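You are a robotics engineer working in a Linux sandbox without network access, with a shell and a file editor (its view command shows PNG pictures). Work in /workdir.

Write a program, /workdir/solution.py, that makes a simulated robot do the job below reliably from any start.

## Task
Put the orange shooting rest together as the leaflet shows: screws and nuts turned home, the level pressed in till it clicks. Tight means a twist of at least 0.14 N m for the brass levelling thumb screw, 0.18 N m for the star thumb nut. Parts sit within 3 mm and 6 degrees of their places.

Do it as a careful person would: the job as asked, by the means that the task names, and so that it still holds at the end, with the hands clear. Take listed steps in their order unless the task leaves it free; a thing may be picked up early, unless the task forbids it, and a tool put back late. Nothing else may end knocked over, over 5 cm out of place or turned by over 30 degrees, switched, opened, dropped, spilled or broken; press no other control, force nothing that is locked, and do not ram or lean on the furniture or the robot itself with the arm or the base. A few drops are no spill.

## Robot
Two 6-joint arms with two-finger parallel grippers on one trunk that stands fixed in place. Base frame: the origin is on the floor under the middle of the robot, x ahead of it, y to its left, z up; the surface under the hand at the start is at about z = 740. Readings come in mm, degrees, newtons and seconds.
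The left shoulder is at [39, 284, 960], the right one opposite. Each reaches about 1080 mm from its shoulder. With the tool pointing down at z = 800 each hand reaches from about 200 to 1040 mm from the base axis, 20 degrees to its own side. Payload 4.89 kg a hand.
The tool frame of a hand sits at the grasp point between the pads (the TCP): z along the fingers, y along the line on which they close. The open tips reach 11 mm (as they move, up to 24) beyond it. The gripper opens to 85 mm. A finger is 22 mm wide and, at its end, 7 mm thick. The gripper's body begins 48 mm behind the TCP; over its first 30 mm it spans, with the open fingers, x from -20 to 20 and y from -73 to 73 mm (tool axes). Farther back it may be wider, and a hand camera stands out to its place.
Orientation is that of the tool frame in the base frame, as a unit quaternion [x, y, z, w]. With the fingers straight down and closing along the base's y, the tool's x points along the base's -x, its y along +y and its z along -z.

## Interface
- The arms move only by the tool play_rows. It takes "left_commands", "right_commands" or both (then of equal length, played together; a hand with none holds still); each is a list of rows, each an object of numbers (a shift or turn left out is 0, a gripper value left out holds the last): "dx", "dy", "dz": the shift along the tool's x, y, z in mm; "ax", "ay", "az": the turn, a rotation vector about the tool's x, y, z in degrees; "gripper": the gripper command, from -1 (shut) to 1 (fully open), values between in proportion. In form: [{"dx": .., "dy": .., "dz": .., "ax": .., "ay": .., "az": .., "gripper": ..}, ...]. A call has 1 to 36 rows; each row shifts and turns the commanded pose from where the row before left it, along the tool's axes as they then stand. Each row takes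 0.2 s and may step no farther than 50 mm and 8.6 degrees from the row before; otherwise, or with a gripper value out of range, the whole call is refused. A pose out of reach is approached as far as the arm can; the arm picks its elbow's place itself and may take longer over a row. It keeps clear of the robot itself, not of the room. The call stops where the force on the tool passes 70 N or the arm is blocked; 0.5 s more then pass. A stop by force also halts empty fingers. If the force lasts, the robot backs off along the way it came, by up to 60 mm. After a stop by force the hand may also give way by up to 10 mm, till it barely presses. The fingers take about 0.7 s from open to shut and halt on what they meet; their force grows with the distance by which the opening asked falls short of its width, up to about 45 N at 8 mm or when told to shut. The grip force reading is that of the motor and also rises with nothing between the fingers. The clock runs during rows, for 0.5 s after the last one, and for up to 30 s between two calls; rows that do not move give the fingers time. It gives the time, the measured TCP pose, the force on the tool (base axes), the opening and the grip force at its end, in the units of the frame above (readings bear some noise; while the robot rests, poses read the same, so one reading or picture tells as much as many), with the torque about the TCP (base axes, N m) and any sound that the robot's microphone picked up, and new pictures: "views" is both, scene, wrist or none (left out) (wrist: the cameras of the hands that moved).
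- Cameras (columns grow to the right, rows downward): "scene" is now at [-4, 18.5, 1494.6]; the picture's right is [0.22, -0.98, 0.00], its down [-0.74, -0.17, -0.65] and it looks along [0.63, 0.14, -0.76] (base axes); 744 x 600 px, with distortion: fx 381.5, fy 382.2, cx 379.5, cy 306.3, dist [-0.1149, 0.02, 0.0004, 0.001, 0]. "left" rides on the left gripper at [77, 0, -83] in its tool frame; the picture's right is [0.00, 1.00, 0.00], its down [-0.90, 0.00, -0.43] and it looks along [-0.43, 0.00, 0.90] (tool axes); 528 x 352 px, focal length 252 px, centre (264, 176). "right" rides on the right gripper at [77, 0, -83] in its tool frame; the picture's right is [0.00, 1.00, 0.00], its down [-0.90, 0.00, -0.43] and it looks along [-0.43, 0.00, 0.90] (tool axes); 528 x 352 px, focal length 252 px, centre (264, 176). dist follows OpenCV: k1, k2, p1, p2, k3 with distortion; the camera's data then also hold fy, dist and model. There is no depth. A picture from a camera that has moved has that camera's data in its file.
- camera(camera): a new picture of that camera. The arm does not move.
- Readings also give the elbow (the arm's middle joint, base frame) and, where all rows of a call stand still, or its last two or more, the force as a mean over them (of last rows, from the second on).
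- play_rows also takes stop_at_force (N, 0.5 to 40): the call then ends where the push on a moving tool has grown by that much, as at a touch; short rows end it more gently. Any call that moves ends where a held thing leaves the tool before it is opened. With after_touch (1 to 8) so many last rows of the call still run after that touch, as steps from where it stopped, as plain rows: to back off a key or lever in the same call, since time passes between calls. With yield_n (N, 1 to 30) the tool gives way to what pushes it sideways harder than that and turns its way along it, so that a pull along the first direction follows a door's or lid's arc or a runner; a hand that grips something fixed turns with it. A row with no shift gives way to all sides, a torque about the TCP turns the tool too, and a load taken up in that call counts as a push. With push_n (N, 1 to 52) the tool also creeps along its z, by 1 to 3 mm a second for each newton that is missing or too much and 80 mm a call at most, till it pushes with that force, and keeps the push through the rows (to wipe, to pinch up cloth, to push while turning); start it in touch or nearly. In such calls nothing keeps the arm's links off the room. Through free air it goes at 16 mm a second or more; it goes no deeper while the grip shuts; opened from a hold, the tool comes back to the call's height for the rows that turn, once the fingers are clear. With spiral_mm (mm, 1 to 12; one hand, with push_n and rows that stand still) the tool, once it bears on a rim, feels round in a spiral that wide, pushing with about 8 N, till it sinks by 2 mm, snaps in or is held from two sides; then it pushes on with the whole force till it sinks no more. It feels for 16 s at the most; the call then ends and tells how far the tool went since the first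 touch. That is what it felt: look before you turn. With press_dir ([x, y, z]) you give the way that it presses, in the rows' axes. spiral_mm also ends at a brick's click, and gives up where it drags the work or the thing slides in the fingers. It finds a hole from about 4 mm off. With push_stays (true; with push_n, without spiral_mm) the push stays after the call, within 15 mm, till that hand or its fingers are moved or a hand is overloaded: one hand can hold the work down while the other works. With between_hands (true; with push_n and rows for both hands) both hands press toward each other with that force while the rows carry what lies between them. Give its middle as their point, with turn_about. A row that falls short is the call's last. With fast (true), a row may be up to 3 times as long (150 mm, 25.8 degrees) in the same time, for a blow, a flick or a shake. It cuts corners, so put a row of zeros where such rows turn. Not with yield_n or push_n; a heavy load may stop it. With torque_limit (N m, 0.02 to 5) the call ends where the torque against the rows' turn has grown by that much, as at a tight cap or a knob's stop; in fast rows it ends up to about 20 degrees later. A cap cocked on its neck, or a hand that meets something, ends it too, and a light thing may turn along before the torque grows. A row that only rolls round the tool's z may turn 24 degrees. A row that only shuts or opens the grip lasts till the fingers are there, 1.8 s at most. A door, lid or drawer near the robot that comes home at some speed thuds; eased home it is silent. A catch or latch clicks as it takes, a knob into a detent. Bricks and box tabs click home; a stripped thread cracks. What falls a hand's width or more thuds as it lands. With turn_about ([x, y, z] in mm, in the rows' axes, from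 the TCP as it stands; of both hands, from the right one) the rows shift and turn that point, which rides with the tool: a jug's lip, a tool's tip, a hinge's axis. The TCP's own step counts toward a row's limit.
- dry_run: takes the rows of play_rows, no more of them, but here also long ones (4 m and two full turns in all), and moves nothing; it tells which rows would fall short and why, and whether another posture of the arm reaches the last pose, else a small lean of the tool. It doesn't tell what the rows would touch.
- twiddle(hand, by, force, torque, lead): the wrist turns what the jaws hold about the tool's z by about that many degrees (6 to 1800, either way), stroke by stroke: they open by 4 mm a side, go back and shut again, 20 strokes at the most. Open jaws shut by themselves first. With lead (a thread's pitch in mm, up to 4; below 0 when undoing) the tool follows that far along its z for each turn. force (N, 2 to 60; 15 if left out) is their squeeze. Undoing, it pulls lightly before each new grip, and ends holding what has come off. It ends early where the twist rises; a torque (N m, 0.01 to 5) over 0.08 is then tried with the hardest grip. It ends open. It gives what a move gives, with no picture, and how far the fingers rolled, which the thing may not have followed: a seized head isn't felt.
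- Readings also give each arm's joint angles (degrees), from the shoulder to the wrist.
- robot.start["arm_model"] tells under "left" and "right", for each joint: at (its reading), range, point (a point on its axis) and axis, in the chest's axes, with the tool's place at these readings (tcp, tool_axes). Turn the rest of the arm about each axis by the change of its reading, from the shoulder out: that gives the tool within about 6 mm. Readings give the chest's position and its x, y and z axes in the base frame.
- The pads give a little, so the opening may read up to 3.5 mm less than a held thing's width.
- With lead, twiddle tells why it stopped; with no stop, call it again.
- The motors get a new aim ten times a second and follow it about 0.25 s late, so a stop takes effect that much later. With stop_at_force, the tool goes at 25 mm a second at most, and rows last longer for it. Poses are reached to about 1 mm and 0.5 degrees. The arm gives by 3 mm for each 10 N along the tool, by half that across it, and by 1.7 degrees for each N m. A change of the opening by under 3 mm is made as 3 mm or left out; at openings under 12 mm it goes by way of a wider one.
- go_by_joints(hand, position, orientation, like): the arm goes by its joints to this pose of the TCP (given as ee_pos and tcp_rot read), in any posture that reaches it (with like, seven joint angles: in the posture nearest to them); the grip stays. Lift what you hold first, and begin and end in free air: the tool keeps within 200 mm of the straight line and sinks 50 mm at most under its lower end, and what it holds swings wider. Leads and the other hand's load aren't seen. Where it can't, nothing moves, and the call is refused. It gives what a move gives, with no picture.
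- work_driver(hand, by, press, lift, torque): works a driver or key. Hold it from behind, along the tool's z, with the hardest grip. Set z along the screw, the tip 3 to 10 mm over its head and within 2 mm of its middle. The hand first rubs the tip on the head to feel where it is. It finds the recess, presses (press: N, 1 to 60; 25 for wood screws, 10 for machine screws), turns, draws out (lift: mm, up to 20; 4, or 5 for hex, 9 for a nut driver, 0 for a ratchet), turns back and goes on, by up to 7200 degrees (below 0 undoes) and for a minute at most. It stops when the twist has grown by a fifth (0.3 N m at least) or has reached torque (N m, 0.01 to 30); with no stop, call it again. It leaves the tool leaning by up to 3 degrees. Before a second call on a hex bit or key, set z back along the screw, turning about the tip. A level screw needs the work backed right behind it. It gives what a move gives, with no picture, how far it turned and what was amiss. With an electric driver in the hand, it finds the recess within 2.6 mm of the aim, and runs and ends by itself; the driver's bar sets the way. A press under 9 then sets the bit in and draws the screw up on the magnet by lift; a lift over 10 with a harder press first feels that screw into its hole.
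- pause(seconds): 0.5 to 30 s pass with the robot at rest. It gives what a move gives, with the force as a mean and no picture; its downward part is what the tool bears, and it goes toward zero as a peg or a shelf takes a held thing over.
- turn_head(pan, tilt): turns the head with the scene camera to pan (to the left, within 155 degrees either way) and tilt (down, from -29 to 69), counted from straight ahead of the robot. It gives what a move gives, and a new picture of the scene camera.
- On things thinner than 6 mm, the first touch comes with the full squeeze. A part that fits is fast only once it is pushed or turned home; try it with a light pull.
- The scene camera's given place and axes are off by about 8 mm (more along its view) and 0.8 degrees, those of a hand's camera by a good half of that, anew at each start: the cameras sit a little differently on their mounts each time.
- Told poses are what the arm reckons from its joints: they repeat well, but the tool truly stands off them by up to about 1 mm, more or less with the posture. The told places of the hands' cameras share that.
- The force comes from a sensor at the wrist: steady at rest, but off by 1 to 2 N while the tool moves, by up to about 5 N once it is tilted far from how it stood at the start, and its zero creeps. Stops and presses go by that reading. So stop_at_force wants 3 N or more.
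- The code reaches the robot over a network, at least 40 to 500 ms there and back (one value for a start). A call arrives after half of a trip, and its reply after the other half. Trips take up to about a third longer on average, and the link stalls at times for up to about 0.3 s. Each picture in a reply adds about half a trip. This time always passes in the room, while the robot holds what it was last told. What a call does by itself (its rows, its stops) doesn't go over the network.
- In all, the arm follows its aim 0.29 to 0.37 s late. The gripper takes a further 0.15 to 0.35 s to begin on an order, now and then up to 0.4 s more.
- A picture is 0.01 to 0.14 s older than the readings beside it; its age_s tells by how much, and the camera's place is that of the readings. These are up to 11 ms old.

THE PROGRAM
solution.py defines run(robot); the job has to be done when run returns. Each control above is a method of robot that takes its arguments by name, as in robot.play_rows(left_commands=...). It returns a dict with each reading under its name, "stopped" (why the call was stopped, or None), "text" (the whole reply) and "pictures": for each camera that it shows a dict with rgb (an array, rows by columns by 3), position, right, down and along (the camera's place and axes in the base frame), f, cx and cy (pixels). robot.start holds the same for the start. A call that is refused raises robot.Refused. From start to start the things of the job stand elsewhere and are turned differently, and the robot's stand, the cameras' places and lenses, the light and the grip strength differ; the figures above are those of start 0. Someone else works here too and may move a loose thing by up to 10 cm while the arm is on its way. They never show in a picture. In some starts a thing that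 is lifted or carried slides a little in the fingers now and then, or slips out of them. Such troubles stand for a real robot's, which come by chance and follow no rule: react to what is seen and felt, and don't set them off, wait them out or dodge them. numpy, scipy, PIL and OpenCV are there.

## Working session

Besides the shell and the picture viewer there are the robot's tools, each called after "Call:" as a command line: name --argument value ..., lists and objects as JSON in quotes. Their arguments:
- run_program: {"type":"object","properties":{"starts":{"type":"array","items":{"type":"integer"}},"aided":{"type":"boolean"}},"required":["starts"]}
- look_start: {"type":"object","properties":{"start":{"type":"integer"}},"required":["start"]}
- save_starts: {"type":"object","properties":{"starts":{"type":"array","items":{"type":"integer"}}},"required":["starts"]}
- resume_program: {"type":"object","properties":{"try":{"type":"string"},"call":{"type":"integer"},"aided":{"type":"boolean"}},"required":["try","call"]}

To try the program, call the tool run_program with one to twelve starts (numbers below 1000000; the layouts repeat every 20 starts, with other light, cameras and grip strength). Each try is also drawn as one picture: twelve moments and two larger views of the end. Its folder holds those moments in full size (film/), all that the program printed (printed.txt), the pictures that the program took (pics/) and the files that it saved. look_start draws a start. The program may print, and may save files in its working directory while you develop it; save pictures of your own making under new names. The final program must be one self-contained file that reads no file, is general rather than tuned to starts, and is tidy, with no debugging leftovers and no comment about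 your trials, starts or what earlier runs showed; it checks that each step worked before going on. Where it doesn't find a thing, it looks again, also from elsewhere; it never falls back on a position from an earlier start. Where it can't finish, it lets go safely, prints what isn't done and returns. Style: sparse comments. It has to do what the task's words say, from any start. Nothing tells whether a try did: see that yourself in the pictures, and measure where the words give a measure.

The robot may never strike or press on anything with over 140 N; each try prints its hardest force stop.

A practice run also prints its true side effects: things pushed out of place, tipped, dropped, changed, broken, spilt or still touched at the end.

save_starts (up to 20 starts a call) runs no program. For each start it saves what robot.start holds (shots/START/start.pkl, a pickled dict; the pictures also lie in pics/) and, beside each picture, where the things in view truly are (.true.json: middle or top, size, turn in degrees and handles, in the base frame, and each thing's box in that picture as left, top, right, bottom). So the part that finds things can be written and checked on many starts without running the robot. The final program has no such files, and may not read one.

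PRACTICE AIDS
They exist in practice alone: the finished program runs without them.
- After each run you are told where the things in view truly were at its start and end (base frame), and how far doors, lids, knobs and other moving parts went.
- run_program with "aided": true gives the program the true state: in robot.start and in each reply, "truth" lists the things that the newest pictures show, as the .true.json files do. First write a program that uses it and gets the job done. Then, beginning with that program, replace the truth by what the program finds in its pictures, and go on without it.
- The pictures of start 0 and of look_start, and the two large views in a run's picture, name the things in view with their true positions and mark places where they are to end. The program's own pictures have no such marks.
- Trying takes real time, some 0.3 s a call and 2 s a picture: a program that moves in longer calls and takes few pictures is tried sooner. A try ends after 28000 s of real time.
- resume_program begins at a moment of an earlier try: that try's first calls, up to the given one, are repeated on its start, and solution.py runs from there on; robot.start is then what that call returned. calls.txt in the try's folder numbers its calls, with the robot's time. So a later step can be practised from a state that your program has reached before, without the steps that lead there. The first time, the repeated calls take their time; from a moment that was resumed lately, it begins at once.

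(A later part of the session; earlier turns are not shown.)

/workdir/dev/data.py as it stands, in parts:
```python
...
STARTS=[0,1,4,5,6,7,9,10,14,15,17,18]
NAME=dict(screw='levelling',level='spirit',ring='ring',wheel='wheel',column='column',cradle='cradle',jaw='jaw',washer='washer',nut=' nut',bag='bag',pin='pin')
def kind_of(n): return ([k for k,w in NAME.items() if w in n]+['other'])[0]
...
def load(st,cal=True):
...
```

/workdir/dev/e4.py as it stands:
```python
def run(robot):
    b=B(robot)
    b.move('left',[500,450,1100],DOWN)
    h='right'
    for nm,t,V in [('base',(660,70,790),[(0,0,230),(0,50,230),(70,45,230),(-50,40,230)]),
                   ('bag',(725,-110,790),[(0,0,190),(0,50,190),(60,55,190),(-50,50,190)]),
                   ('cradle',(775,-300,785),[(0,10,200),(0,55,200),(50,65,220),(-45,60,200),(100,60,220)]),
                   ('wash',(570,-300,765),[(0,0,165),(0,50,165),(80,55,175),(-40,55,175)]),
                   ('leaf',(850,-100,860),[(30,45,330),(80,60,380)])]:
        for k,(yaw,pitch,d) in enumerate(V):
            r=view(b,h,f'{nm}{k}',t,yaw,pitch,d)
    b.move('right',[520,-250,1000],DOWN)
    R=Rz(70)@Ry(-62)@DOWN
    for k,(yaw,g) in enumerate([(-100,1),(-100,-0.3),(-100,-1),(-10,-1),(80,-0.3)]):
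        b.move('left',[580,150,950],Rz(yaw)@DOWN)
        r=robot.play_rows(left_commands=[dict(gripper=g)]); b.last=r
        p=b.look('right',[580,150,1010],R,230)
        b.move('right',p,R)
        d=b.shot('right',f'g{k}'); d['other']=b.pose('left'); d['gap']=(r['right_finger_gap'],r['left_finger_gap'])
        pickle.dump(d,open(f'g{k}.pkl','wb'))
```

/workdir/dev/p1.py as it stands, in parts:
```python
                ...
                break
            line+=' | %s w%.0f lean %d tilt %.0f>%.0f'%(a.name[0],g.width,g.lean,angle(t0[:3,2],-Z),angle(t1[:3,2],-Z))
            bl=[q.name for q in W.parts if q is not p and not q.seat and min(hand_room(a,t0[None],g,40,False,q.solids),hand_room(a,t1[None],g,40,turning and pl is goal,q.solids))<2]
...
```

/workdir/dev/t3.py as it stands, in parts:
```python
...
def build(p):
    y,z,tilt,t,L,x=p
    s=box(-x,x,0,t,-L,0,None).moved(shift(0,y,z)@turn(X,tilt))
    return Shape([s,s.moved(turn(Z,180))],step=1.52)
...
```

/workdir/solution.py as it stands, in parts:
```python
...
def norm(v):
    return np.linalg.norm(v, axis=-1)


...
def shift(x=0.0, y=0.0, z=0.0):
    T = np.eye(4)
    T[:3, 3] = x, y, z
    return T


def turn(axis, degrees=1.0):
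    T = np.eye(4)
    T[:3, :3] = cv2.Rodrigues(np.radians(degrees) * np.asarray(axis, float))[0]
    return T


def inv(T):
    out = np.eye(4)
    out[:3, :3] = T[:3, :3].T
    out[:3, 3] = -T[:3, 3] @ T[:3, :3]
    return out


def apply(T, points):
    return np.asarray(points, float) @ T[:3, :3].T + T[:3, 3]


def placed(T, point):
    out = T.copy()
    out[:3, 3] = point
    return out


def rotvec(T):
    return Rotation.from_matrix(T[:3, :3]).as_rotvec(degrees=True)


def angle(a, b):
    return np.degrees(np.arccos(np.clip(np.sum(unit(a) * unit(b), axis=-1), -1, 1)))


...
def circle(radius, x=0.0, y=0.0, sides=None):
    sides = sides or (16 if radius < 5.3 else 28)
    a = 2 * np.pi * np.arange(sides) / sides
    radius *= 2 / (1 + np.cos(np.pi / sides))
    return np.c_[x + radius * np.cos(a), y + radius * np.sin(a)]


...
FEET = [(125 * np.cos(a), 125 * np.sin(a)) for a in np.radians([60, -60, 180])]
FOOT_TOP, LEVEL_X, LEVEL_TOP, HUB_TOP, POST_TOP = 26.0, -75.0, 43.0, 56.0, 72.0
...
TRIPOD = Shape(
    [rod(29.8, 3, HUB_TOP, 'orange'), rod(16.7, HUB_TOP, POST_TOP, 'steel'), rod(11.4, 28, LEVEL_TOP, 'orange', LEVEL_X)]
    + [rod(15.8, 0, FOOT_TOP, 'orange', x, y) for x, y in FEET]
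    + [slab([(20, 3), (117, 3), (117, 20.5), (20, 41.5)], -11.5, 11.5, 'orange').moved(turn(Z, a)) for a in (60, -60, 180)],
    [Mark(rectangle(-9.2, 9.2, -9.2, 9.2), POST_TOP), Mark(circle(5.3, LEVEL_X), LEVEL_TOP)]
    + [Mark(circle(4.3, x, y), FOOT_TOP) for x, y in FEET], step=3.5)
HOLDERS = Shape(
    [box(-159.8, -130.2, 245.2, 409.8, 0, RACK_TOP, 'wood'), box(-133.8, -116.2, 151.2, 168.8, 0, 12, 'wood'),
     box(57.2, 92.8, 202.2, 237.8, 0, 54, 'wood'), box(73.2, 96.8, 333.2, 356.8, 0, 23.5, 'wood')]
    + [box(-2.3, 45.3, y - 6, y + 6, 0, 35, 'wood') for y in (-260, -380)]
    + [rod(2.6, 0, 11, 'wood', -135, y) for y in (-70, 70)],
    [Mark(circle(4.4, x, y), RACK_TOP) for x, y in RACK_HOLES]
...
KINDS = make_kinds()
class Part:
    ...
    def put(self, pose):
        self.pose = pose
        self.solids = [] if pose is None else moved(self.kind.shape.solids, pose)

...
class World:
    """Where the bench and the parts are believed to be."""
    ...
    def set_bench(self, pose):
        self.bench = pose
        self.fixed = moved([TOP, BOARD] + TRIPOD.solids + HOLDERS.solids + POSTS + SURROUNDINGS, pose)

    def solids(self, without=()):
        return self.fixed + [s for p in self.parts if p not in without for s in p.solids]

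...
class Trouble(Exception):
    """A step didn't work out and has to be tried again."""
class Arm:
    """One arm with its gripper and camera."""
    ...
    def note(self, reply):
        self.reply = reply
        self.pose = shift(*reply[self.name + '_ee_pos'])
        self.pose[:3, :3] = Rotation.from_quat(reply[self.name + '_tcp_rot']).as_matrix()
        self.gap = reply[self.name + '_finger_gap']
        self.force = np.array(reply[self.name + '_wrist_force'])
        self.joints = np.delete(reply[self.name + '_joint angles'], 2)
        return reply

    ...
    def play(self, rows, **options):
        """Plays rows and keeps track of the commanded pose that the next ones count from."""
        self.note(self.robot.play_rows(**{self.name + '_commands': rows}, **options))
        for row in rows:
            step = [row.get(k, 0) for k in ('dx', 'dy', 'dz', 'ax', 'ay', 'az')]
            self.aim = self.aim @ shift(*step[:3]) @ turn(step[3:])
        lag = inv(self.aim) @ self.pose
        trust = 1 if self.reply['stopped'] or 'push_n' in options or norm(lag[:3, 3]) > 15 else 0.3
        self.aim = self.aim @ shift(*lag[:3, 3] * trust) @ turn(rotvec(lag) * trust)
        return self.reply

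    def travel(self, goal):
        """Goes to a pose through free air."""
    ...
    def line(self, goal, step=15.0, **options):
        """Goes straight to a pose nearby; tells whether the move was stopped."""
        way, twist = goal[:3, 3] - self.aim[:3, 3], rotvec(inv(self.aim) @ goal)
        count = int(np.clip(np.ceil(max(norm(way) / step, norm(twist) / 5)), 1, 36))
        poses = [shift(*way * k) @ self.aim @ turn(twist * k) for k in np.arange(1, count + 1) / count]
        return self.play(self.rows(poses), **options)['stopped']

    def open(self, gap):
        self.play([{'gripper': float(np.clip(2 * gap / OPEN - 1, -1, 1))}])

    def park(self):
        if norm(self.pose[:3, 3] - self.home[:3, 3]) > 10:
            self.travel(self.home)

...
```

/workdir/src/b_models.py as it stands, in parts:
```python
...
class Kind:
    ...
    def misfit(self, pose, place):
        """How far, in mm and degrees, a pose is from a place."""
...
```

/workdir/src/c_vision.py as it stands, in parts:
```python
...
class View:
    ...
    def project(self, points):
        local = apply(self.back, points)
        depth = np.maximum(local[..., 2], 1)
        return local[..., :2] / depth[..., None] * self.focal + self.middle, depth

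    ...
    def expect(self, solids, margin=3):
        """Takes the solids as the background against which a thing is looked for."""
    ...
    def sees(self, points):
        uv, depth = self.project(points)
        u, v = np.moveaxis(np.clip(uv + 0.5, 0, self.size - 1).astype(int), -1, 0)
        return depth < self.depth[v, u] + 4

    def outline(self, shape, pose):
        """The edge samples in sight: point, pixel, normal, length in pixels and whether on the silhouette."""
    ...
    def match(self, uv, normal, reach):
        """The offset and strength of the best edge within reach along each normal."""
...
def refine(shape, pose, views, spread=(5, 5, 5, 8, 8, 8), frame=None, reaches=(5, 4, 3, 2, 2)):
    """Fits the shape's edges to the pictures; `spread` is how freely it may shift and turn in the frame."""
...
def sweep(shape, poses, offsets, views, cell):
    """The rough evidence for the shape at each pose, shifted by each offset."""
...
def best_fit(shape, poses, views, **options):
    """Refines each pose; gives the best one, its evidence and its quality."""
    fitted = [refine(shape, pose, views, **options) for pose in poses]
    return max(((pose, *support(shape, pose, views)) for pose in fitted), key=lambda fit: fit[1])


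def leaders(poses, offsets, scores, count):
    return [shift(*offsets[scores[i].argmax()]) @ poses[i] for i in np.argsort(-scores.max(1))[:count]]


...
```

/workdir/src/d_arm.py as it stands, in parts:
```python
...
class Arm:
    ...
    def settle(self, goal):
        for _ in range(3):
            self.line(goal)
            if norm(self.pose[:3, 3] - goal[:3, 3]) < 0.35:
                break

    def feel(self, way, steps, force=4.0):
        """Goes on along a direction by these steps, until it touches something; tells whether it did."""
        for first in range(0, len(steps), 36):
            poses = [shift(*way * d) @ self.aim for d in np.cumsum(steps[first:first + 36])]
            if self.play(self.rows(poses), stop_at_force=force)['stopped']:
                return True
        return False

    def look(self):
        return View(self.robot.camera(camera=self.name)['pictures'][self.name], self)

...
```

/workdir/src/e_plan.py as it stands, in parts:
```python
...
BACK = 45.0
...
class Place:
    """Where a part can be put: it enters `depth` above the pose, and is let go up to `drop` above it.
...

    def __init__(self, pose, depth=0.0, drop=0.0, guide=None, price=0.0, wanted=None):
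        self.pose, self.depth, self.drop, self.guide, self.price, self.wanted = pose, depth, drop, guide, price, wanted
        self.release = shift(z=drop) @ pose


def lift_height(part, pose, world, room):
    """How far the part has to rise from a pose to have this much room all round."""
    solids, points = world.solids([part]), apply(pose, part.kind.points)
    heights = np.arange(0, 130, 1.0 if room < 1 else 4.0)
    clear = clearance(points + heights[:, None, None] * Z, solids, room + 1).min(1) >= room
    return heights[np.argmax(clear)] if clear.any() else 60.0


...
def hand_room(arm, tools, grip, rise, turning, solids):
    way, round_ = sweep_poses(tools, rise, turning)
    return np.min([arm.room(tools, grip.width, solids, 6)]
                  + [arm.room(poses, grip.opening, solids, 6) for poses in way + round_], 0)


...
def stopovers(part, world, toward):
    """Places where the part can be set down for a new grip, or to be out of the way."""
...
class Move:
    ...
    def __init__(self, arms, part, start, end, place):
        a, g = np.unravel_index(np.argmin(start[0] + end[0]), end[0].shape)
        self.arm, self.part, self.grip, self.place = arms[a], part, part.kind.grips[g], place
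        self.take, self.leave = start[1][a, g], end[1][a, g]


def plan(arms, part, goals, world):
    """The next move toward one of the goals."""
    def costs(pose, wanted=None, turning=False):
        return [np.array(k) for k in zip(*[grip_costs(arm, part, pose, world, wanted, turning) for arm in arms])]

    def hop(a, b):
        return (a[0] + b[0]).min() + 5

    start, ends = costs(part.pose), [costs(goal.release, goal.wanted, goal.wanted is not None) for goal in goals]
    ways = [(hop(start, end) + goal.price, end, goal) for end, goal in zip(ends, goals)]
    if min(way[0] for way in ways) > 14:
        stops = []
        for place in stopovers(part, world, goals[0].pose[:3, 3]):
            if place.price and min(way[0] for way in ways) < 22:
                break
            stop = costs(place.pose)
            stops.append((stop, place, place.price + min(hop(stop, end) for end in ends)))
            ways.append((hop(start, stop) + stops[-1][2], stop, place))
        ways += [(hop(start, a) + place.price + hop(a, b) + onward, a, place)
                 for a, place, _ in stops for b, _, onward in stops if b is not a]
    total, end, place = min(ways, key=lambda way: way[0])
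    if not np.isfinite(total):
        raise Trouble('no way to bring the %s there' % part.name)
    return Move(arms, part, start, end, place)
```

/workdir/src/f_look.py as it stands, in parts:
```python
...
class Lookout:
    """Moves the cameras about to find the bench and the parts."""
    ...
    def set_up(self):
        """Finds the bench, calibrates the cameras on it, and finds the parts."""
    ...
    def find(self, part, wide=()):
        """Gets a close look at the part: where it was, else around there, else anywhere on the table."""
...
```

```bash
cd /workdir && cat > src/g_job.py <<'EOF'


# ---------------------------------------------------------------- the job

STUDS = [shift(0, 68 * side) @ turn(Z, -90 * side) for side in (1, -1)]
# The leaflet's steps: the part, what it goes on, its seats there, how high it enters them and how high it may be let go.
STEPS = [
    ('screw', None, [shift(x, y, 4) for x, y in FEET], 22, 0),
    ('level', None, [shift(LEVEL_X, 0, 35)], 8, 3),
    ('ring', None, [shift(z=HUB_TOP)], 16, 1),
    ('wheel', None, [shift(z=60)], 12, 0),
    ('column', None, [shift(z=23.5)], 50.5, 0),
    ('cradle', 'column', [shift(z=63.5)], 30, 0),
    ('jaw', 'cradle', [shift(z=38) @ stud for stud in STUDS], 20, 0),
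    ('washer', 'cradle', [shift(z=41.4) @ stud for stud in STUDS], 16.6, 5.6),
    ('nut', 'cradle', [shift(z=44.4) @ stud for stud in STUDS], 13.6, 0),
    ('bag', 'cradle', [shift(z=38) @ turn(Z, 90)], 28, 0),
    ('pin', 'cradle', [shift(75.4, 0, 37.8)], 18, 0),
]
THREADS = {'screw': (1.25, 0.2), 'nut': (1.0, 0.25)}


class Job:
    def __init__(self, robot):
        self.robot, self.world = robot, World()
        self.arms = [Arm(robot, name, self.world) for name in ('left', 'right')]
        self.lookout = Lookout(robot, self.world, self.arms)

    def reach(self, arm, part, grip, tool):
        """Brings the open fingers round the part, after a last look that it is still there."""
        shape = part.kind.shape
        self.lookout.use(arm).open(grip.opening)
        arm.travel(tool @ shift(z=-BACK))
        view = arm.look().expect(self.world.solids([part]))
        alone, _, quality = best_fit(shape, [part.pose], [view], spread=(3, 3, 0.5, 1, 1, 2))
        trace('reach', part, view, alone, quality)
        if quality < 0.2 or part.kind.misfit(alone, part.pose)[0] > 3:
            part.views = []
            raise Trouble('the %s has been moved' % part.name)
        pose = refine(shape, part.pose, part.views + [view], spread=(1, 1, 1, 1, 1, 2), reaches=(3, 2))
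        tool = pose @ inv(part.pose) @ tool
        part.put(pose)
        arm.settle(tool @ shift(z=-BACK + 5))
        if arm.feel(tool[:3, 2], [3] * 6 + [2] * 7 + [1] * 8):
            short = (tool[:3, 3] - arm.pose[:3, 3]) @ tool[:3, 2]
            if short > 3:
                arm.line(tool @ shift(z=-BACK))
                raise Trouble('the fingers met something on the way to the %s' % part.name)
            arm.line(arm.pose @ shift(z=-0.7))
        else:
            arm.settle(tool)

    def take(self, move):
        arm, part, grip = move.arm, move.part, move.grip
        self.reach(arm, part, grip, move.take)
        rise = lift_height(part, part.pose, self.world, 8)
        arm.open(grip.width + 3)
        arm.open(0)
        if not grip.width - 5 < arm.gap < grip.width + 3:
            self.let_go(arm, grip)
            raise Trouble('the fingers missed the %s' % part.name)
        arm.held, arm.hold, arm.grip = part, inv(arm.pose) @ part.pose, grip
        planned = part.pose @ inv(part.pose)
        if arm.feel(Z, [1.5] * 4 + [4] * int(rise / 4), 20):
            self.let_go(arm, grip)
            raise Trouble('the %s is stuck' % part.name)

    def let_go(self, arm, grip):
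        if arm.held:
            arm.held.put(arm.pose @ arm.hold)
        arm.held = None
        arm.open(grip.width + 4)
        arm.open(grip.opening)
        arm.line(arm.aim @ shift(z=-BACK), 8)

    def check_hold(self, arm, view):
        """Finds how the part now sits between the pads."""
        part, shape = arm.held, arm.held.kind.shape
        view.expect(self.world.solids([part]))
        expected = arm.pose @ arm.hold
        frame = placed(arm.pose, apply(expected, arm.grip.point))
        still = best_fit(shape, [expected], [view], spread=(0.5, 0.3, 0.5, 1, 1, 1), frame=frame, reaches=(3, 2, 2))
        poses = np.array([frame @ turn(Y, a) @ inv(frame) @ expected for a in range(-30, 31, 5)])
        offsets = np.mgrid[-12:13:1.5, :1, -9:16:1.5].reshape(3, -1).T @ frame[:3, :3].T
        starts = [still[0]] + leaders(poses, offsets, sweep(shape, poses, offsets, [view], 1.5), 4)
        slid = best_fit(shape, starts, [view], spread=(3, 0.5, 3, 2, 6, 2), frame=frame, reaches=(4, 3, 2, 2))
        trace('still', part, view, still[0], still[2], expected, frame)
        trace('slid', part, view, slid[0], slid[2], expected, frame)
        pose, _, quality = slid if slid[2] > still[2] + 0.06 else still
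        if quality < 0.15:
            raise Trouble('the %s has slipped out' % part.name)
        arm.hold = inv(arm.pose) @ pose
        part.put(pose)

    def leave(self, move):
        arm, part, place = move.arm, move.part, move.place
        pose = shift(z=-place.drop) @ move.leave @ move.hold

        def tool(height):
            return shift(z=height) @ pose @ inv(arm.hold)

        def height():
            return (arm.pose @ arm.hold)[2, 3] - pose[2, 3]

        arm.travel(tool(max(place.depth + 8, lift_height(part, pose, self.world, 6))))
        view = arm.look()
        self.check_hold(arm, view)
        if place.guide:
            shape, guide = place.guide
            spread = (1, 1, 0.4, 0.05, 0.05, 0.1) if guide is self.world.bench else (1, 1, 0.5, 0.3, 0.3, 0.7)
            seen = refine(shape, guide, [view.expect(self.world.solids())], spread, shift(*pose[:3, 3]), (4, 3, 2, 2))
            trace('guide', shape, view, seen, 0, guide, shift(*pose[:3, 3]))
            pose = seen @ inv(guide) @ pose
        arm.settle(tool(place.depth + 3))
        arm.feel(-Z, [0.7] * 9 + [1.2] * int(place.depth / 1.2 + 6))
        trace('height', height())
        if place.depth and height() > place.drop + 2:
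            arm.play([{}] * 2, push_n=10, spiral_mm=4, press_dir=list(map(float, -Z @ arm.aim[:3, :3])))
            trace('height', height())
        if part.name == 'level' and place.guide:
            arm.play([{}] * 10, push_n=35, press_dir=list(map(float, -Z @ arm.aim[:3, :3])))
            trace('height', height())
        if part.name in THREADS and place.guide and place.guide[0] is not HOLDERS and move.grip.lean == 0:
            self.tighten(arm, part)
        self.let_go(arm, move.grip)

    def tighten(self, arm, part):
        lead, torque = THREADS[part.name]
        for _ in range(8):
            arm.note(self.robot.twiddle(hand=arm.name, by=720, force=20, torque=torque, lead=lead))
            arm.aim = arm.pose
            trace('twiddle', arm.reply['text'])
            if arm.reply['stopped']:
                break

    def in_the_way(self, move):
        arm, grip = move.arm, move.grip
        for other in self.world.parts:
            if other is not move.part and not other.seat and other.solids:
                ends = (move.take, False), (move.leave, move.place.turning)
                if min(hand_room(arm, tool[None], grip, 40, turning, other.solids) for tool, turning in ends) < 2:
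                    return other
        return None

    def bring(self, part, goals, waiting=()):
        """Moves the part to one of the goals, with new grips on the way if need be."""
        for _ in range(8):
            if not part.views:
                self.lookout.find(part)
            move = plan(self.arms, part, goals, self.world)
            other = self.in_the_way(move)
            trace('move', move, other)
            if other and other not in waiting:
                self.bring(other, stopovers(other, self.world, other.centre), [*waiting, part])
                continue
            self.take(move)
            self.leave(move)
            if move.place in goals:
                return
        raise Trouble('the %s could not be brought to its place' % part.name)

    def seat(self, name, parent, pose, depth, drop):
        guide = (TRIPOD, self.world.bench)
        if parent:
            guide = (KINDS[parent].shape, next(p.pose for p in self.world.parts if p.name == parent))
        frame = guide[1] if parent == 'cradle' else self.world.bench @ shift(z=23.5 * bool(parent))
        upright = np.array([g.lean == 0 and g.point[2] > 20 for g in KINDS[name].grips])
        return Place(frame @ pose, depth, drop, guide, turning=name in THREADS, wanted=upright if name in THREADS else None)

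    def fit(self, name, parent, pose, depth, drop):
        for _ in range(4):
            place = self.seat(name, parent, pose, depth, drop)
            loose = [p for p in self.world.parts if p.name == name and not p.seat]
            part = min(loose, key=lambda p: np.inf if p.pose is None else norm(p.centre - place.pose[:3, 3]))
            try:
                self.bring(part, [place])
                self.lookout.find(part)
                trace('seated', part, place)
                part.seat = place
                return
            except Trouble as trouble:
                trace('trouble', trouble)
                for arm in self.arms:
                    if arm.held:
                        self.let_go(arm, arm.grip)

    def steps(self):
        return [(name, parent, pose, depth, drop) for name, parent, poses, depth, drop in STEPS for pose in poses]
EOF
python - <<'EOF'
p='/workdir/src/e_plan.py'; s=open(p).read()
s=s.replace('''    def __init__(self, pose, depth=0.0, drop=0.0, guide=None, price=0.0, wanted=None):
        self.pose, self.depth, self.drop, self.guide, self.price, self.wanted = pose, depth, drop, guide, price, wanted
        self.release = shift(z=drop) @ pose
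''','''    def __init__(self, pose, depth=0.0, drop=0.0, guide=None, price=0.0, wanted=None, turning=False):
        self.pose, self.depth, self.drop, self.guide = pose, depth, drop, guide
        self.price, self.wanted, self.turning, self.release = price, wanted, turning, shift(z=drop) @ pose
''')
s=s.replace("goal.wanted, goal.wanted is not None)","goal.wanted, goal.turning)")
s=s.replace('''        self.take, self.leave = start[1][a, g], end[1][a, g]
''','''        self.take, self.leave = start[1][a, g], end[1][a, g]
        self.hold = inv(self.grip.pose)
''')
open(p,'w').write(s)
EOF
cat > dev/wrap.py <<'EOF'


# ================= dev wrapper
import pickle,os,time,glob,traceback,copy
np.set_printoptions(precision=1,suppress=True,linewidth=200)
LOG=open('log.txt','w',buffering=1); os.makedirs('dbg',exist_ok=True); os.makedirs('ck',exist_ok=True)
class Spy:
    Refused=Exception
    def __init__(s,r): s.r=r; s.start=r.start; s.n=0; s.t=r.start['time']; s.truth=r.start.get('truth'); s.Refused=r.Refused; s.pics=0
    def __getattr__(s,name):
        f=getattr(s.r,name)
        def call(**k):
            try: r=f(**k)
            except s.r.Refused as e: log('REFUSED',name,e); raise
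            s.n+=1; s.t=r.get('time',s.t)
            if r.get('truth'): s.truth=r['truth']
            if name=='camera': s.pics+=1; return r
            h='left' if 'left_commands' in k or k.get('hand')=='left' else 'right'
            rows=k.get(h+'_commands',[]); o={a:(np.round(b,2).tolist() if isinstance(b,list) else b) for a,b in k.items() if 'commands' not in a}
            extra=' | '.join(l for l in r['text'].split('\n') if l.strip() and not re.match(r'(time|left_|right_|chest|head|truth)',l))
            if o or r['stopped'] or extra or 'gripper' in str(rows):
                log('   .',name[:4],h[0],len(rows),o or '',np.array(r[h+'_ee_pos']),'F',np.array(r[h+'_wrist_force']),'gap',r[h+'_finger_gap'],'STOP %s'%r['stopped'] if r['stopped'] else '',extra[:400])
            return r
        return call
SPY=None; JOB=None
def log(*a): print('%d %.0f'%(SPY.n,SPY.t),*a,file=LOG)
def overlay(v,items,centre,k=2,box=(360,300)):
    im=cv2.resize((255*np.clip(v.image[:,:,::-1],0,1)**1.5).astype(np.uint8),None,fx=k,fy=k,interpolation=cv2.INTER_CUBIC)
    for sh,T in items:
        P,uv=v.outline(sh,T)[:2]
        for p,s in zip((uv+.5)*k-.5,v.sees(P)):
            if 0<p[0]<im.shape[1] and 0<p[1]<im.shape[0]: cv2.circle(im,(int(round(p[0])),int(round(p[1]))),1,(0,255,0) if s else (255,0,255),-1)
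    c=np.clip(v.project(np.array(centre,float))[0]*k,0,v.size*k-1)
    return np.ascontiguousarray(cv2.getRectSubPix(im,box,tuple(map(float,c)))[::-1,::-1])
def shot(tag,v,sh,T,c=None):
    im=overlay(v,[(sh,T)],apply(T,sh.centre) if c is None else c,2 if sh.radius<45 or c is not None else 1)
    cv2.putText(im,'%d %s'%(SPY.n,tag),(3,14),0,0.5,(0,255,255),1)
    n=len(os.listdir('dbg')); cv2.imwrite('dbg/%04d_%03d_%s.jpg'%(SPY.n,n,tag.replace(' ','_')),im)
NAME=dict(screw='levelling',level='spirit',ring='thrust ring',wheel='height wheel',column='column',cradle='cradle',jaw='jaw',washer='washer',nut='thumb nut',bag='bag',pin='stop pin')
def truth_of(part,T):
    k=part.kind; c=apply(T,(k.shape.corners.min(0)+k.shape.corners.max(0))/2)
    ts=[t for t in SPY.truth or [] if NAME[part.name] in t['name']]
    if not ts: return ''
    t=min(ts,key=lambda t:norm(c-t['centre'])); return 'true d%s tilt %d/%.0f yaw %d'%(c-t['centre'],t['tilt'],angle(T[:3,2],Z),t['yaw'])
def brief(T):
    L=inv(JOB.world.bench)@T; return '%s tilt %.0f yaw %.0f'%(L[:3,3],angle(L[:3,2],Z),np.degrees(np.arctan2(L[1,0],L[0,0])))
def delta(T,E,frame):
    D=inv(frame)@T@inv(E)@frame; return '%s %s'%(D[:3,3],rotvec(D))
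def trace(what,*a):
    if what=='reach':
        p,v,T,q=a; log('reach',p.name,'q %.2f'%q,T[:3,3]-p.pose[:3,3],truth_of(p,T)); shot('reach '+p.name,v,p.kind.shape,T)
    elif what in('still','slid'):
        p,v,T,q,E,fr=a; log(what,p.name,'q %.2f'%q,delta(T,E,fr),truth_of(p,T)); shot(what+' '+p.name,v,p.kind.shape,T)
    elif what=='guide':
        sh,v,T,q,E,fr=a; log(what,delta(T,E,fr)); shot(what,v,sh,T,fr[:3,3]+(0,0,15))
    elif what=='move':
        m,o=a; log('MOVE',m.part.name,m.arm.name,'w %.0f lean %d'%(m.grip.width,m.grip.lean),'tilt %.0f>%.0f'%(angle(m.take[:3,2],-Z),angle(m.leave[:3,2],-Z)),'from',brief(m.part.pose),'to',brief(m.place.pose),'BLOCKED by '+o.name if o else '')
    elif what=='seated':
        p,pl=a; log('SEATED',p.name,brief(p.pose),'misfit %.1f %.1f'%p.kind.misfit(p.pose,pl.pose),(inv(pl.pose)@p.pose)[:3,3],truth_of(p,p.pose))
    elif what=='trouble': log('TROUBLE',*a)
    else: log(what,*[round(x,1) if isinstance(x,float) else x for x in a])
_rec=recognise
def recognise(kind,views,centre,span,world,thorough=True):
    T,e,q=_rec(kind,views,centre,span,world,thorough); near=min(norm(v.eye-centre) for v in views)<260
    if near or q>0.3: log('  rec',kind.name,'near' if near else 'far','q %.2f'%q,brief(T))
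    if near:
        for v in views: shot('rec %s %.2f'%(kind.name,q),v,kind.shape,T)
    return T,e,q
def save(job,i):
    W=job.world
    st=dict(i=i,n=SPY.n,t=SPY.t,bench=W.bench,parts=[(p.name,p.pose,bool(p.seat)) for p in W.parts],arms=[(a.mount,a.bias,a.grey,a.aim) for a in job.arms],key=[a.reply[a.name+'_ee_pos'] for a in job.arms])
    pickle.dump(st,open('ck/%04d.pkl'%SPY.n,'wb')); log('=== checkpoint step',i,'call',SPY.n,'pics',SPY.pics,'cpu %.0f'%time.process_time())
def restore(job):
    r=job.robot.start; best=None
    for f in glob.glob('/workdir/runs/*/ck/*.pkl'):
        st=pickle.load(open(f,'rb')); d=abs(st['t']-r['time'])*.05+sum(norm(np.subtract(k,r[a.name+'_ee_pos'])) for k,a in zip(st['key'],job.arms))
        if best is None or d<best[0]: best=d,st,f
    d,st,f=best; SPY.n=st['n']; log('restored',f,d); job.world.set_bench(st['bench'])
    for p,(n,T,seat) in zip(job.world.parts,st['parts']): p.put(T); p.seat=seat or None
    for a,(m,b,g,aim) in zip(job.arms,st['arms']): a.mount,a.bias,a.grey=m,b,g; a.note(r); a.aim=aim
    return st['i']
def run(robot):
    global SPY,JOB
    SPY=Spy(robot); job=JOB=Job(SPY)
    try:
        if robot.start['time']>1: first=restore(job)
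        else:
            job.lookout.set_up(); first=0
            log('bench',job.world.bench[:3,3],*[np.r_[a.mount[:3,3],rotvec(a.mount),a.bias] for a in job.arms])
            for p in job.world.parts: log(' part',p.name,brief(p.pose))
        for i,step in enumerate(job.steps()):
            if first<=i<LAST:
                save(job,i); job.fit(*step)
        save(job,min(LAST,16))
        for a in job.arms: a.park()
    except BaseException: log(traceback.format_exc()); raise
EOF
cat > build.sh <<'EOF'
#!/bin/bash
# dev build: ./build.sh [LAST]
cd /workdir; (echo "import os; os.environ['OMP_NUM_THREADS']=os.environ['OPENBLAS_NUM_THREADS']='1'"; cat src/[a-z]_*.py dev/wrap.py; echo "LAST=${1:-99}"; [ -n "$2" ] && cat $2) > solution.py; python -m py_compile solution.py && echo built
EOF
chmod +x build.sh; ./build.sh 6
```

```text
built
```

Call:
run_program --starts '[1]' --aided true

```text
start 1: the program crashed; ended at 136 s after 70 calls; force stops 0; side effects: none; picture: runs/010_start1/film.png
truly, at the start (base frame, mm): brass thrust ring middle [580.0, 235.0, 764.0], turned -90.0 degrees; height wheel middle [590.0, 355.0, 767.0], turned -90.0 degrees; square column middle [726.0, 182.0, 799.0], turned -96.0 degrees; black bag cradle middle [694.0, -314.0, 782.0], turned 116.0 degrees; red tipped stop pin middle [710.0, 365.0, 798.0], turned -90.0 degrees; steel side jaw middle [413.0, -3.0, 760.0], turned 139.0 degrees; white nylon washer middle [545.0, -365.0, 765.0], turned -90.0 degrees; steel side jaw middle [454.0, -259.0, 766.0], turned 15.0 degrees; white nylon washer middle [490.0, -365.0, 765.0], turned -90.0 degrees; leather sand bag middle [656.0, -144.0, 780.0], turned 179.0 degrees; brass levelling thumb screw middle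 [418.0, 317.0, 751.0], turned -90.0 degrees; brass levelling thumb screw middle [413.0, 377.0, 751.0], turned -100.0 degrees; brass levelling thumb screw middle [447.0, 155.0, 756.0], turned 106.0 degrees; round spirit level middle [406.0, 206.0, 749.0], turned 158.0 degrees; star thumb nut middle [455.0, 197.0, 768.0], turned -93.0 degrees; star thumb nut middle [430.0, -135.0, 756.0], turned 169.0 degrees
truly, at the end (base frame, mm): brass thrust ring middle [580.0, 235.0, 764.0], turned -90.0 degrees; height wheel middle [590.0, 355.0, 767.0], turned -90.0 degrees; square column middle [726.0, 182.0, 799.0], turned -96.0 degrees; black bag cradle middle [694.0, -314.0, 782.0], turned 116.0 degrees; red tipped stop pin middle [710.0, 365.0, 798.0], turned -90.0 degrees; steel side jaw middle [413.0, -3.0, 760.0], turned 139.0 degrees; white nylon washer middle [545.0, -365.0, 765.0], turned -90.0 degrees; white nylon washer middle [490.0, -365.0, 765.0], turned -90.0 degrees; leather sand bag middle [656.0, -144.0, 780.0], turned 179.0 degrees; brass levelling thumb screw middle [418.0, 317.0, 751.0], turned -90.0 degrees; brass levelling thumb screw middle [458.0, 218.0, 775.0], turned 82.0 degrees; round spirit level middle [406.0, 206.0, 749.0], turned 158.0 degrees; star thumb nut middle [528.0, 248.0, 768.0], turned -81.0 degrees; wooden rod handle middle [660.0, 495.0, 811.0], turned -90.0 degrees; brass rod guide middle [515.0, 545.0, 767.0], turned -90.0 degrees; grey work board middle [600.0, 20.0, 773.0], turned -90.0 degrees
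Traceback (most recent call last):
  File "solution.py", line 1686, in run
    for a in job.arms: a.park()
                       ~~~~~~^^
  File "solution.py", line 1070, in park
    self.travel(self.home)
    ~~~~~~~~~~~^^^^^^^^^^^
  File "solution.py", line 1027, in travel
    raise Trouble('no clear way for the %s arm' % self.name)
<run_path>.Trouble: no clear way for the right arm
```

```bash
cd /workdir && cat runs/010_start1/log.txt | cut -c1-260
```

```text
1 2    . play r 6  [ 493.1 -532.2 1070.7] F [ 0.2  0.1 -1.2] gap 85.1  right joints allow a turn about the tool's z of: [190.0, -150.0]
2 4    . play l 5  [562.1  15.2 982.7] F [-0.3 -0.3 -0.6] gap 85.1  left joints allow a turn about the tool's z of: [200.0, -140.0]
4 6    . play l 8  [583.7  53.6 981.8] F [-0.1  0.   0. ] gap 85.1  left joints allow a turn about the tool's z of: [130.0, -210.0]
6 8    . play l 3  [584.3  54.  910.8] F [-1.6 -0.2  0.2] gap 85.1  left joints allow a turn about the tool's z of: [130.0, -210.0]
8 11    . play l 11  [618.4  21.6 919.2] F [-0.5  0.4  0.6] gap 85.1  left joints allow a turn about the tool's z of: [50.0, -290.0]
10 17    . play l 23  [572.  -17.8 910.8] F [ 0.8  0.  -1.2] gap 85.1  left joints allow a turn about the tool's z of: [250.0, -100.0]
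12 20    . play l 9  [604.2  33.1 918.1] F [-0.2 -0.4  0.4] gap 85.1  left joints allow a turn about the tool's z of: [290.0, -50.0]
14 23    . play l 13  [564.9  12.7 982.2] F [-0.2  0.3 -0.5] gap 85.1  left joints allow a turn about the tool's z of: [200.0, -140.0]
16 25    . play l 5  [426.5 122.8 981.3] F [ 0.  -0.7  0.9] gap 85.1  left joints allow a turn about the tool's z of: [190.0, -150.0]
18 27    . play l 7  [425.9 364.2 981.7] F [ 0.1 -0.2  0.5] gap 85.1  left joints allow a turn about the tool's z of: [180.0, -160.0]
20 30    . play l 6  [645.6 352.2 981.2] F [0.4 0.  0.6] gap 85.1  left joints allow a turn about the tool's z of: [150.0, -200.0]
22 32    . play l 6  [624.9 150.9 981. ] F [ 1.  -0.1  0.2] gap 85.1  left joints allow a turn about the tool's z of: [150.0, -200.0]
24 35    . play l 13  [664.2 205.6 981. ] F [-0.8 -0.4  1.2] gap 85.1  left joints allow a turn about the tool's z of: [230.0, -110.0]
26 38    . play l 12  [ 492.7  532.2 1070.9] F [ 1.1 -0.1  0.4] gap 85.1  left joints allow a turn about the tool's z of: [150.0, -190.0]
27 43    . play r 17  [584.2 -27.8 910.8] F [-0.3 -0.6 -0.1] gap 85.1  right joints allow a turn about the tool's z of: [210.0, -130.0]
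29 46    . play r 11  [618.7   3.9 918.8] F [ 0.4 -0.8 -0.9] gap 85.1  right joints allow a turn about the tool's z of: [290.0, -60.0]
31 51    . play r 23  [571.2  43.3 910.6] F [0.5 0.8 0.8] gap 85.1  right joints allow a turn about the tool's z of: [90.0, -250.0]
33 54    . play r 9  [604.8  -8.1 917.7] F [-0.6 -1.  -0.5] gap 85.1  right joints allow a turn about the tool's z of: [50.0, -290.0]
35 57    . play r 13  [564.9  12.3 982.1] F [ 0.4 -0.7 -0.4] gap 85.1  right joints allow a turn about the tool's z of: [140.0, -200.0]
37 59    . play r 5  [426.  -96.8 981.7] F [ 1.  -0.6  0. ] gap 85.1  right joints allow a turn about the tool's z of: [150.0, -190.0]
39 62    . play r 7  [ 425.7 -338.1  981.3] F [ 0.1  0.1 -0.6] gap 85.1  right joints allow a turn about the tool's z of: [160.0, -180.0]
41 64    . play r 6  [ 646.  -326.3  980.7] F [-0.3 -0.2 -0.6] gap 85.1  right joints allow a turn about the tool's z of: [190.0, -150.0]
43 66    . play r 6  [ 625.6 -124.9  981.1] F [ 0.2 -0.2  0.2] gap 85.1  right joints allow a turn about the tool's z of: [190.0, -150.0]
45 69    . play r 13  [ 664.1 -180.6  981. ] F [ 0.4 -0.2 -0.7] gap 85.1  right joints allow a turn about the tool's z of: [110.0, -240.0]
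46 69   rec ring far q 0.88 [-45.1 214.6  10.5] tilt 1 yaw 1
46 69   rec wheel far q 0.56 [-35.2 345.3   7.5] tilt 1 yaw -120
46 69   rec pin far q 0.71 [ 85.1 344.8   4.9] tilt 0 yaw -0
46 69   rec washer far q 0.88 [ -79.3 -385.4   11.7] tilt 2 yaw 0
46 69   rec washer far q 0.87 [-134.5 -385.7   11.3] tilt 2 yaw 0
46 69   rec cradle far q 0.67 [  93.4 -320.4    0.7] tilt 4 yaw -154
46 69   rec bag far q 0.68 [  31.9 -164.2    2.3] tilt 1 yaw 179
46 69   rec column far q 0.72 [101.2 161.9   0.6] tilt 0 yaw 85
46 69   rec screw far q 0.62 [-155.6  141.6    3. ] tilt 91 yaw -60
46 69   rec screw far q 0.67 [-207.1  274.7   -9.2] tilt 72 yaw 99
46 69   rec screw far q 0.62 [-216.5  335.4   -9.5] tilt 71 yaw 85
46 69   rec nut far q 0.66 [-194.3 -155.2  -12.2] tilt 1 yaw 7
46 69   rec nut far q 0.53 [-170.5  176.7    0. ] tilt 1 yaw 34
46 69   rec level far q 0.79 [-219.2  186.2  -12.8] tilt 1 yaw 0
46 69   rec jaw far q 0.79 [-211.8  -18.9   -6.1] tilt 13 yaw -41
46 69   rec jaw far q 0.53 [-168.4 -278.5   -0.5] tilt 2 yaw -164
46 69 bench [624.2  19.7 752.2] [ 5.7 -1.6 -5.2 -0.1  0.1  0.1 -0.3  0.  -0. ] [ 0.5 -3.8 -3.8  0.6 -0.   0.6  0.3 -0.   0. ]
46 69  part screw [-207.1  274.7   -9.2] tilt 72 yaw 90
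46 69  part screw [-216.5  335.4   -9.5] tilt 71 yaw 80
46 69  part screw [-155.6  141.6    3. ] tilt 91 yaw 17
46 69  part level [-219.2  186.2  -12.8] tilt 1 yaw 0
46 69  part ring [-45.1 214.6  10.5] tilt 1 yaw 0
46 69  part wheel [-35.2 345.3   7.5] tilt 1 yaw -120
46 69  part column [101.2 161.9   0.6] tilt 0 yaw 85
46 69  part cradle [  93.4 -320.4    0.7] tilt 4 yaw -154
46 69  part jaw [-211.8  -18.9   -6.1] tilt 13 yaw -41
46 69  part jaw [-168.4 -278.5   -0.5] tilt 2 yaw -164
46 69  part washer [ -79.3 -385.4   11.7] tilt 2 yaw 0
46 69  part washer [-134.5 -385.7   11.3] tilt 2 yaw 0
46 69  part nut [-194.3 -155.2  -12.2] tilt 1 yaw 7
46 69  part nut [-170.5  176.7    0. ] tilt 1 yaw 34
46 69  part bag [  31.9 -164.2    2.3] tilt 1 yaw 179
46 69  part pin [ 85.1 344.8   4.9] tilt 0 yaw 0
46 69 === checkpoint step 0 call 46 pics 22 cpu 18
47 89    . play r 12  [ 492.4 -532.7 1070.3] F [-0.1 -0.6  0. ] gap 85.1  right joints allow a turn about the tool's z of: [190.0, -150.0]
48 92    . play l 13  [453.2 151.9 812.8] F [-0.7  0.2 -0.4] gap 85.1  left joints allow a turn about the tool's z of: [190.0, -150.0]
50 95    . play l 9  [429.3 143.7 816.3] F [ 2.   0.1 -2.5] gap 85.1  left joints allow a turn about the tool's z of: [270.0, -70.0]
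51 95   rec screw near q 0.61 [-155.7  141.5    6.3] tilt 93 yaw -47
51 95 MOVE screw right w 30 lean 60 tilt 33>60 from [-155.7  141.5    6.3] tilt 93 yaw 16 to [-145.  265.    4.] tilt 0 yaw 0 
52 103    . play l 13  [ 493.5  532.9 1070.3] F [ 0.1 -0.5 -0.1] gap 85.1  left joints allow a turn about the tool's z of: [150.0, -190.0]
53 105    . play r 1  [ 492.7 -532.5 1070.2] F [0.4 0.  0.2] gap 42.9  right joints allow a turn about the tool's z of: [190.0, -150.0]
54 110    . play r 24  [392.8 138.7 806.5] F [-0.1  0.6  0.3] gap 42.9  right joints allow a turn about the tool's z of: [140.0, -200.0]
55 110 reach screw q 0.55 [ 0.3  0.7 -0.1] true d[-0.6  0.2  0.6] tilt 92/94 yaw 106
56 111    . play r 1  [394.4 140.  801.5] F [-1.2  0.2 -0.1] gap 42.9  right joints allow a turn about the tool's z of: [140.0, -200.0]
57 116    . play r 21 {'stop_at_force': 4.0} [415.9 145.6 769.1] F [-0.6  0.9  0.1] gap 42.9  right joints allow a turn about the tool's z of: [140.0, -200.0]
58 117    . play r 1  [415.6 146.6 768. ] F [0.1 1.3 0.2] gap 42.9  right joints allow a turn about the tool's z of: [140.0, -200.0]
59 118    . play r 1  [415.6 146.6 768.1] F [0.1 1.7 0.2] gap 42.9  right joints allow a turn about the tool's z of: [140.0, -200.0]
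60 119    . play r 1  [415.6 146.6 768.1] F [-0.1  1.7  0. ] gap 42.9  right joints allow a turn about the tool's z of: [140.0, -200.0]
61 121    . play r 1  [415.6 145.6 768.2] F [-0.6  0.6  0.4] gap 32.7  right joints allow a turn about the tool's z of: [140.0, -200.0]
62 122    . play r 1  [415.6 145.6 768.2] F [-0.9  0.3  0.6] gap 30.0  right joints allow a turn about the tool's z of: [140.0, -200.0]
63 124    . play r 7 {'stop_at_force': 20} [416.  145.8 785.5] F [-0.5  0.4 -0.5] gap 30.0  right joints allow a turn about the tool's z of: [140.0, -200.0]
64 129    . play r 24  [469.5 279.5 884. ] F [-1.2  2.6 -0.5] gap 30.0  right hand out of reach, approached as far as the arm can: row 22 (row 22: the arm would meet the other arm; short by 8.0 mm and 8.0 degrees) | right joints allow a turn about the tool's z
65 130    . play r 2  [469.5 279.4 884. ] F [-1.5  2.8 -0.4] gap 30.0  right hand out of reach, approached as far as the arm can: row 1 (row 1: the arm would meet the other arm; short by 19.0 mm and 6.0 degrees) | right joints allow a turn about the tool's z o
66 131    . play r 2  [469.5 279.4 883.9] F [-1.1  2.6 -0.5] gap 30.0  right hand out of reach, approached as far as the arm can: row 1 (row 1: the arm would meet the other arm; short by 19.0 mm and 6.0 degrees) | right joints allow a turn about the tool's z o
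67 132    . play r 2  [469.5 279.4 883.9] F [-1.1  2.6 -0.4] gap 30.0  right hand out of reach, approached as far as the arm can: row 1 (row 1: the arm would meet the other arm; short by 19.0 mm and 6.0 degrees) | right joints allow a turn about the tool's z o
67 132 TROUBLE the right arm did not arrive: None
68 134    . play r 1  [469.5 279.5 884. ] F [-1.5  2.7  0.7] gap 33.4  right joints allow a turn about the tool's z of: [240.0, -100.0]
69 135    . play r 1  [469.5 279.5 884. ] F [-1.3  2.7  0.4] gap 42.9  right joints allow a turn about the tool's z of: [240.0, -100.0]
70 136    . play r 6  [469.5 279.5 884. ] F [-1.6  2.6  0.4] gap 42.9  right hand out of reach, approached as far as the arm can: row 1 (row 1: the arm would meet the other arm; short by 8.0 mm and 0.0 degrees) | right joints allow a turn about the tool's z of
70 136 TROUBLE no clear way for the right arm
70 136 TROUBLE no clear way for the right arm
70 136 TROUBLE no clear way for the right arm
70 136 === checkpoint step 1 call 70 pics 25 cpu 23
70 136 TROUBLE no clear way for the right arm
70 136 TROUBLE no clear way for the right arm
70 136 TROUBLE no clear way for the right arm
70 136 TROUBLE no clear way for the right arm
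70 136 === checkpoint step 2 call 70 pics 25 cpu 24
70 136 TROUBLE no clear way for the right arm
70 136 TROUBLE no clear way for the right arm
70 136 TROUBLE no clear way for the right arm
70 136 TROUBLE no clear way for the right arm
70 136 === checkpoint step 3 call 70 pics 25 cpu 24
70 136 TROUBLE no clear way for the right arm
70 136 TROUBLE no clear way for the right arm
70 136 TROUBLE no clear way for the right arm
70 136 TROUBLE no clear way for the right arm
70 136 === checkpoint step 4 call 70 pics 25 cpu 24
70 136 TROUBLE no clear way for the right arm
70 136 TROUBLE no clear way for the right arm
70 136 TROUBLE no clear way for the right arm
70 136 TROUBLE no clear way for the right arm
70 136 === checkpoint step 5 call 70 pics 25 cpu 25
70 136 TROUBLE no clear way for the right arm
70 136 TROUBLE no clear way for the right arm
70 136 TROUBLE no clear way for the right arm
70 136 TROUBLE no clear way for the right arm
70 136 === checkpoint step 6 call 70 pics 25 cpu 25
70 136 Traceback (most recent call last):
  File "solution.py", line 1686, in run
    for a in job.arms: a.park()
                       ~~~~~~^^
  File "solution.py", line 1070, in park
    self.travel(self.home)
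    ~~~~~~~~~~~^^^^^^^^^^^
  File "solution.py", line 1027, in travel
    raise Trouble('no clear way for the %s arm' % self.name)
<run_path>.Trouble: no clear way for the right arm
```

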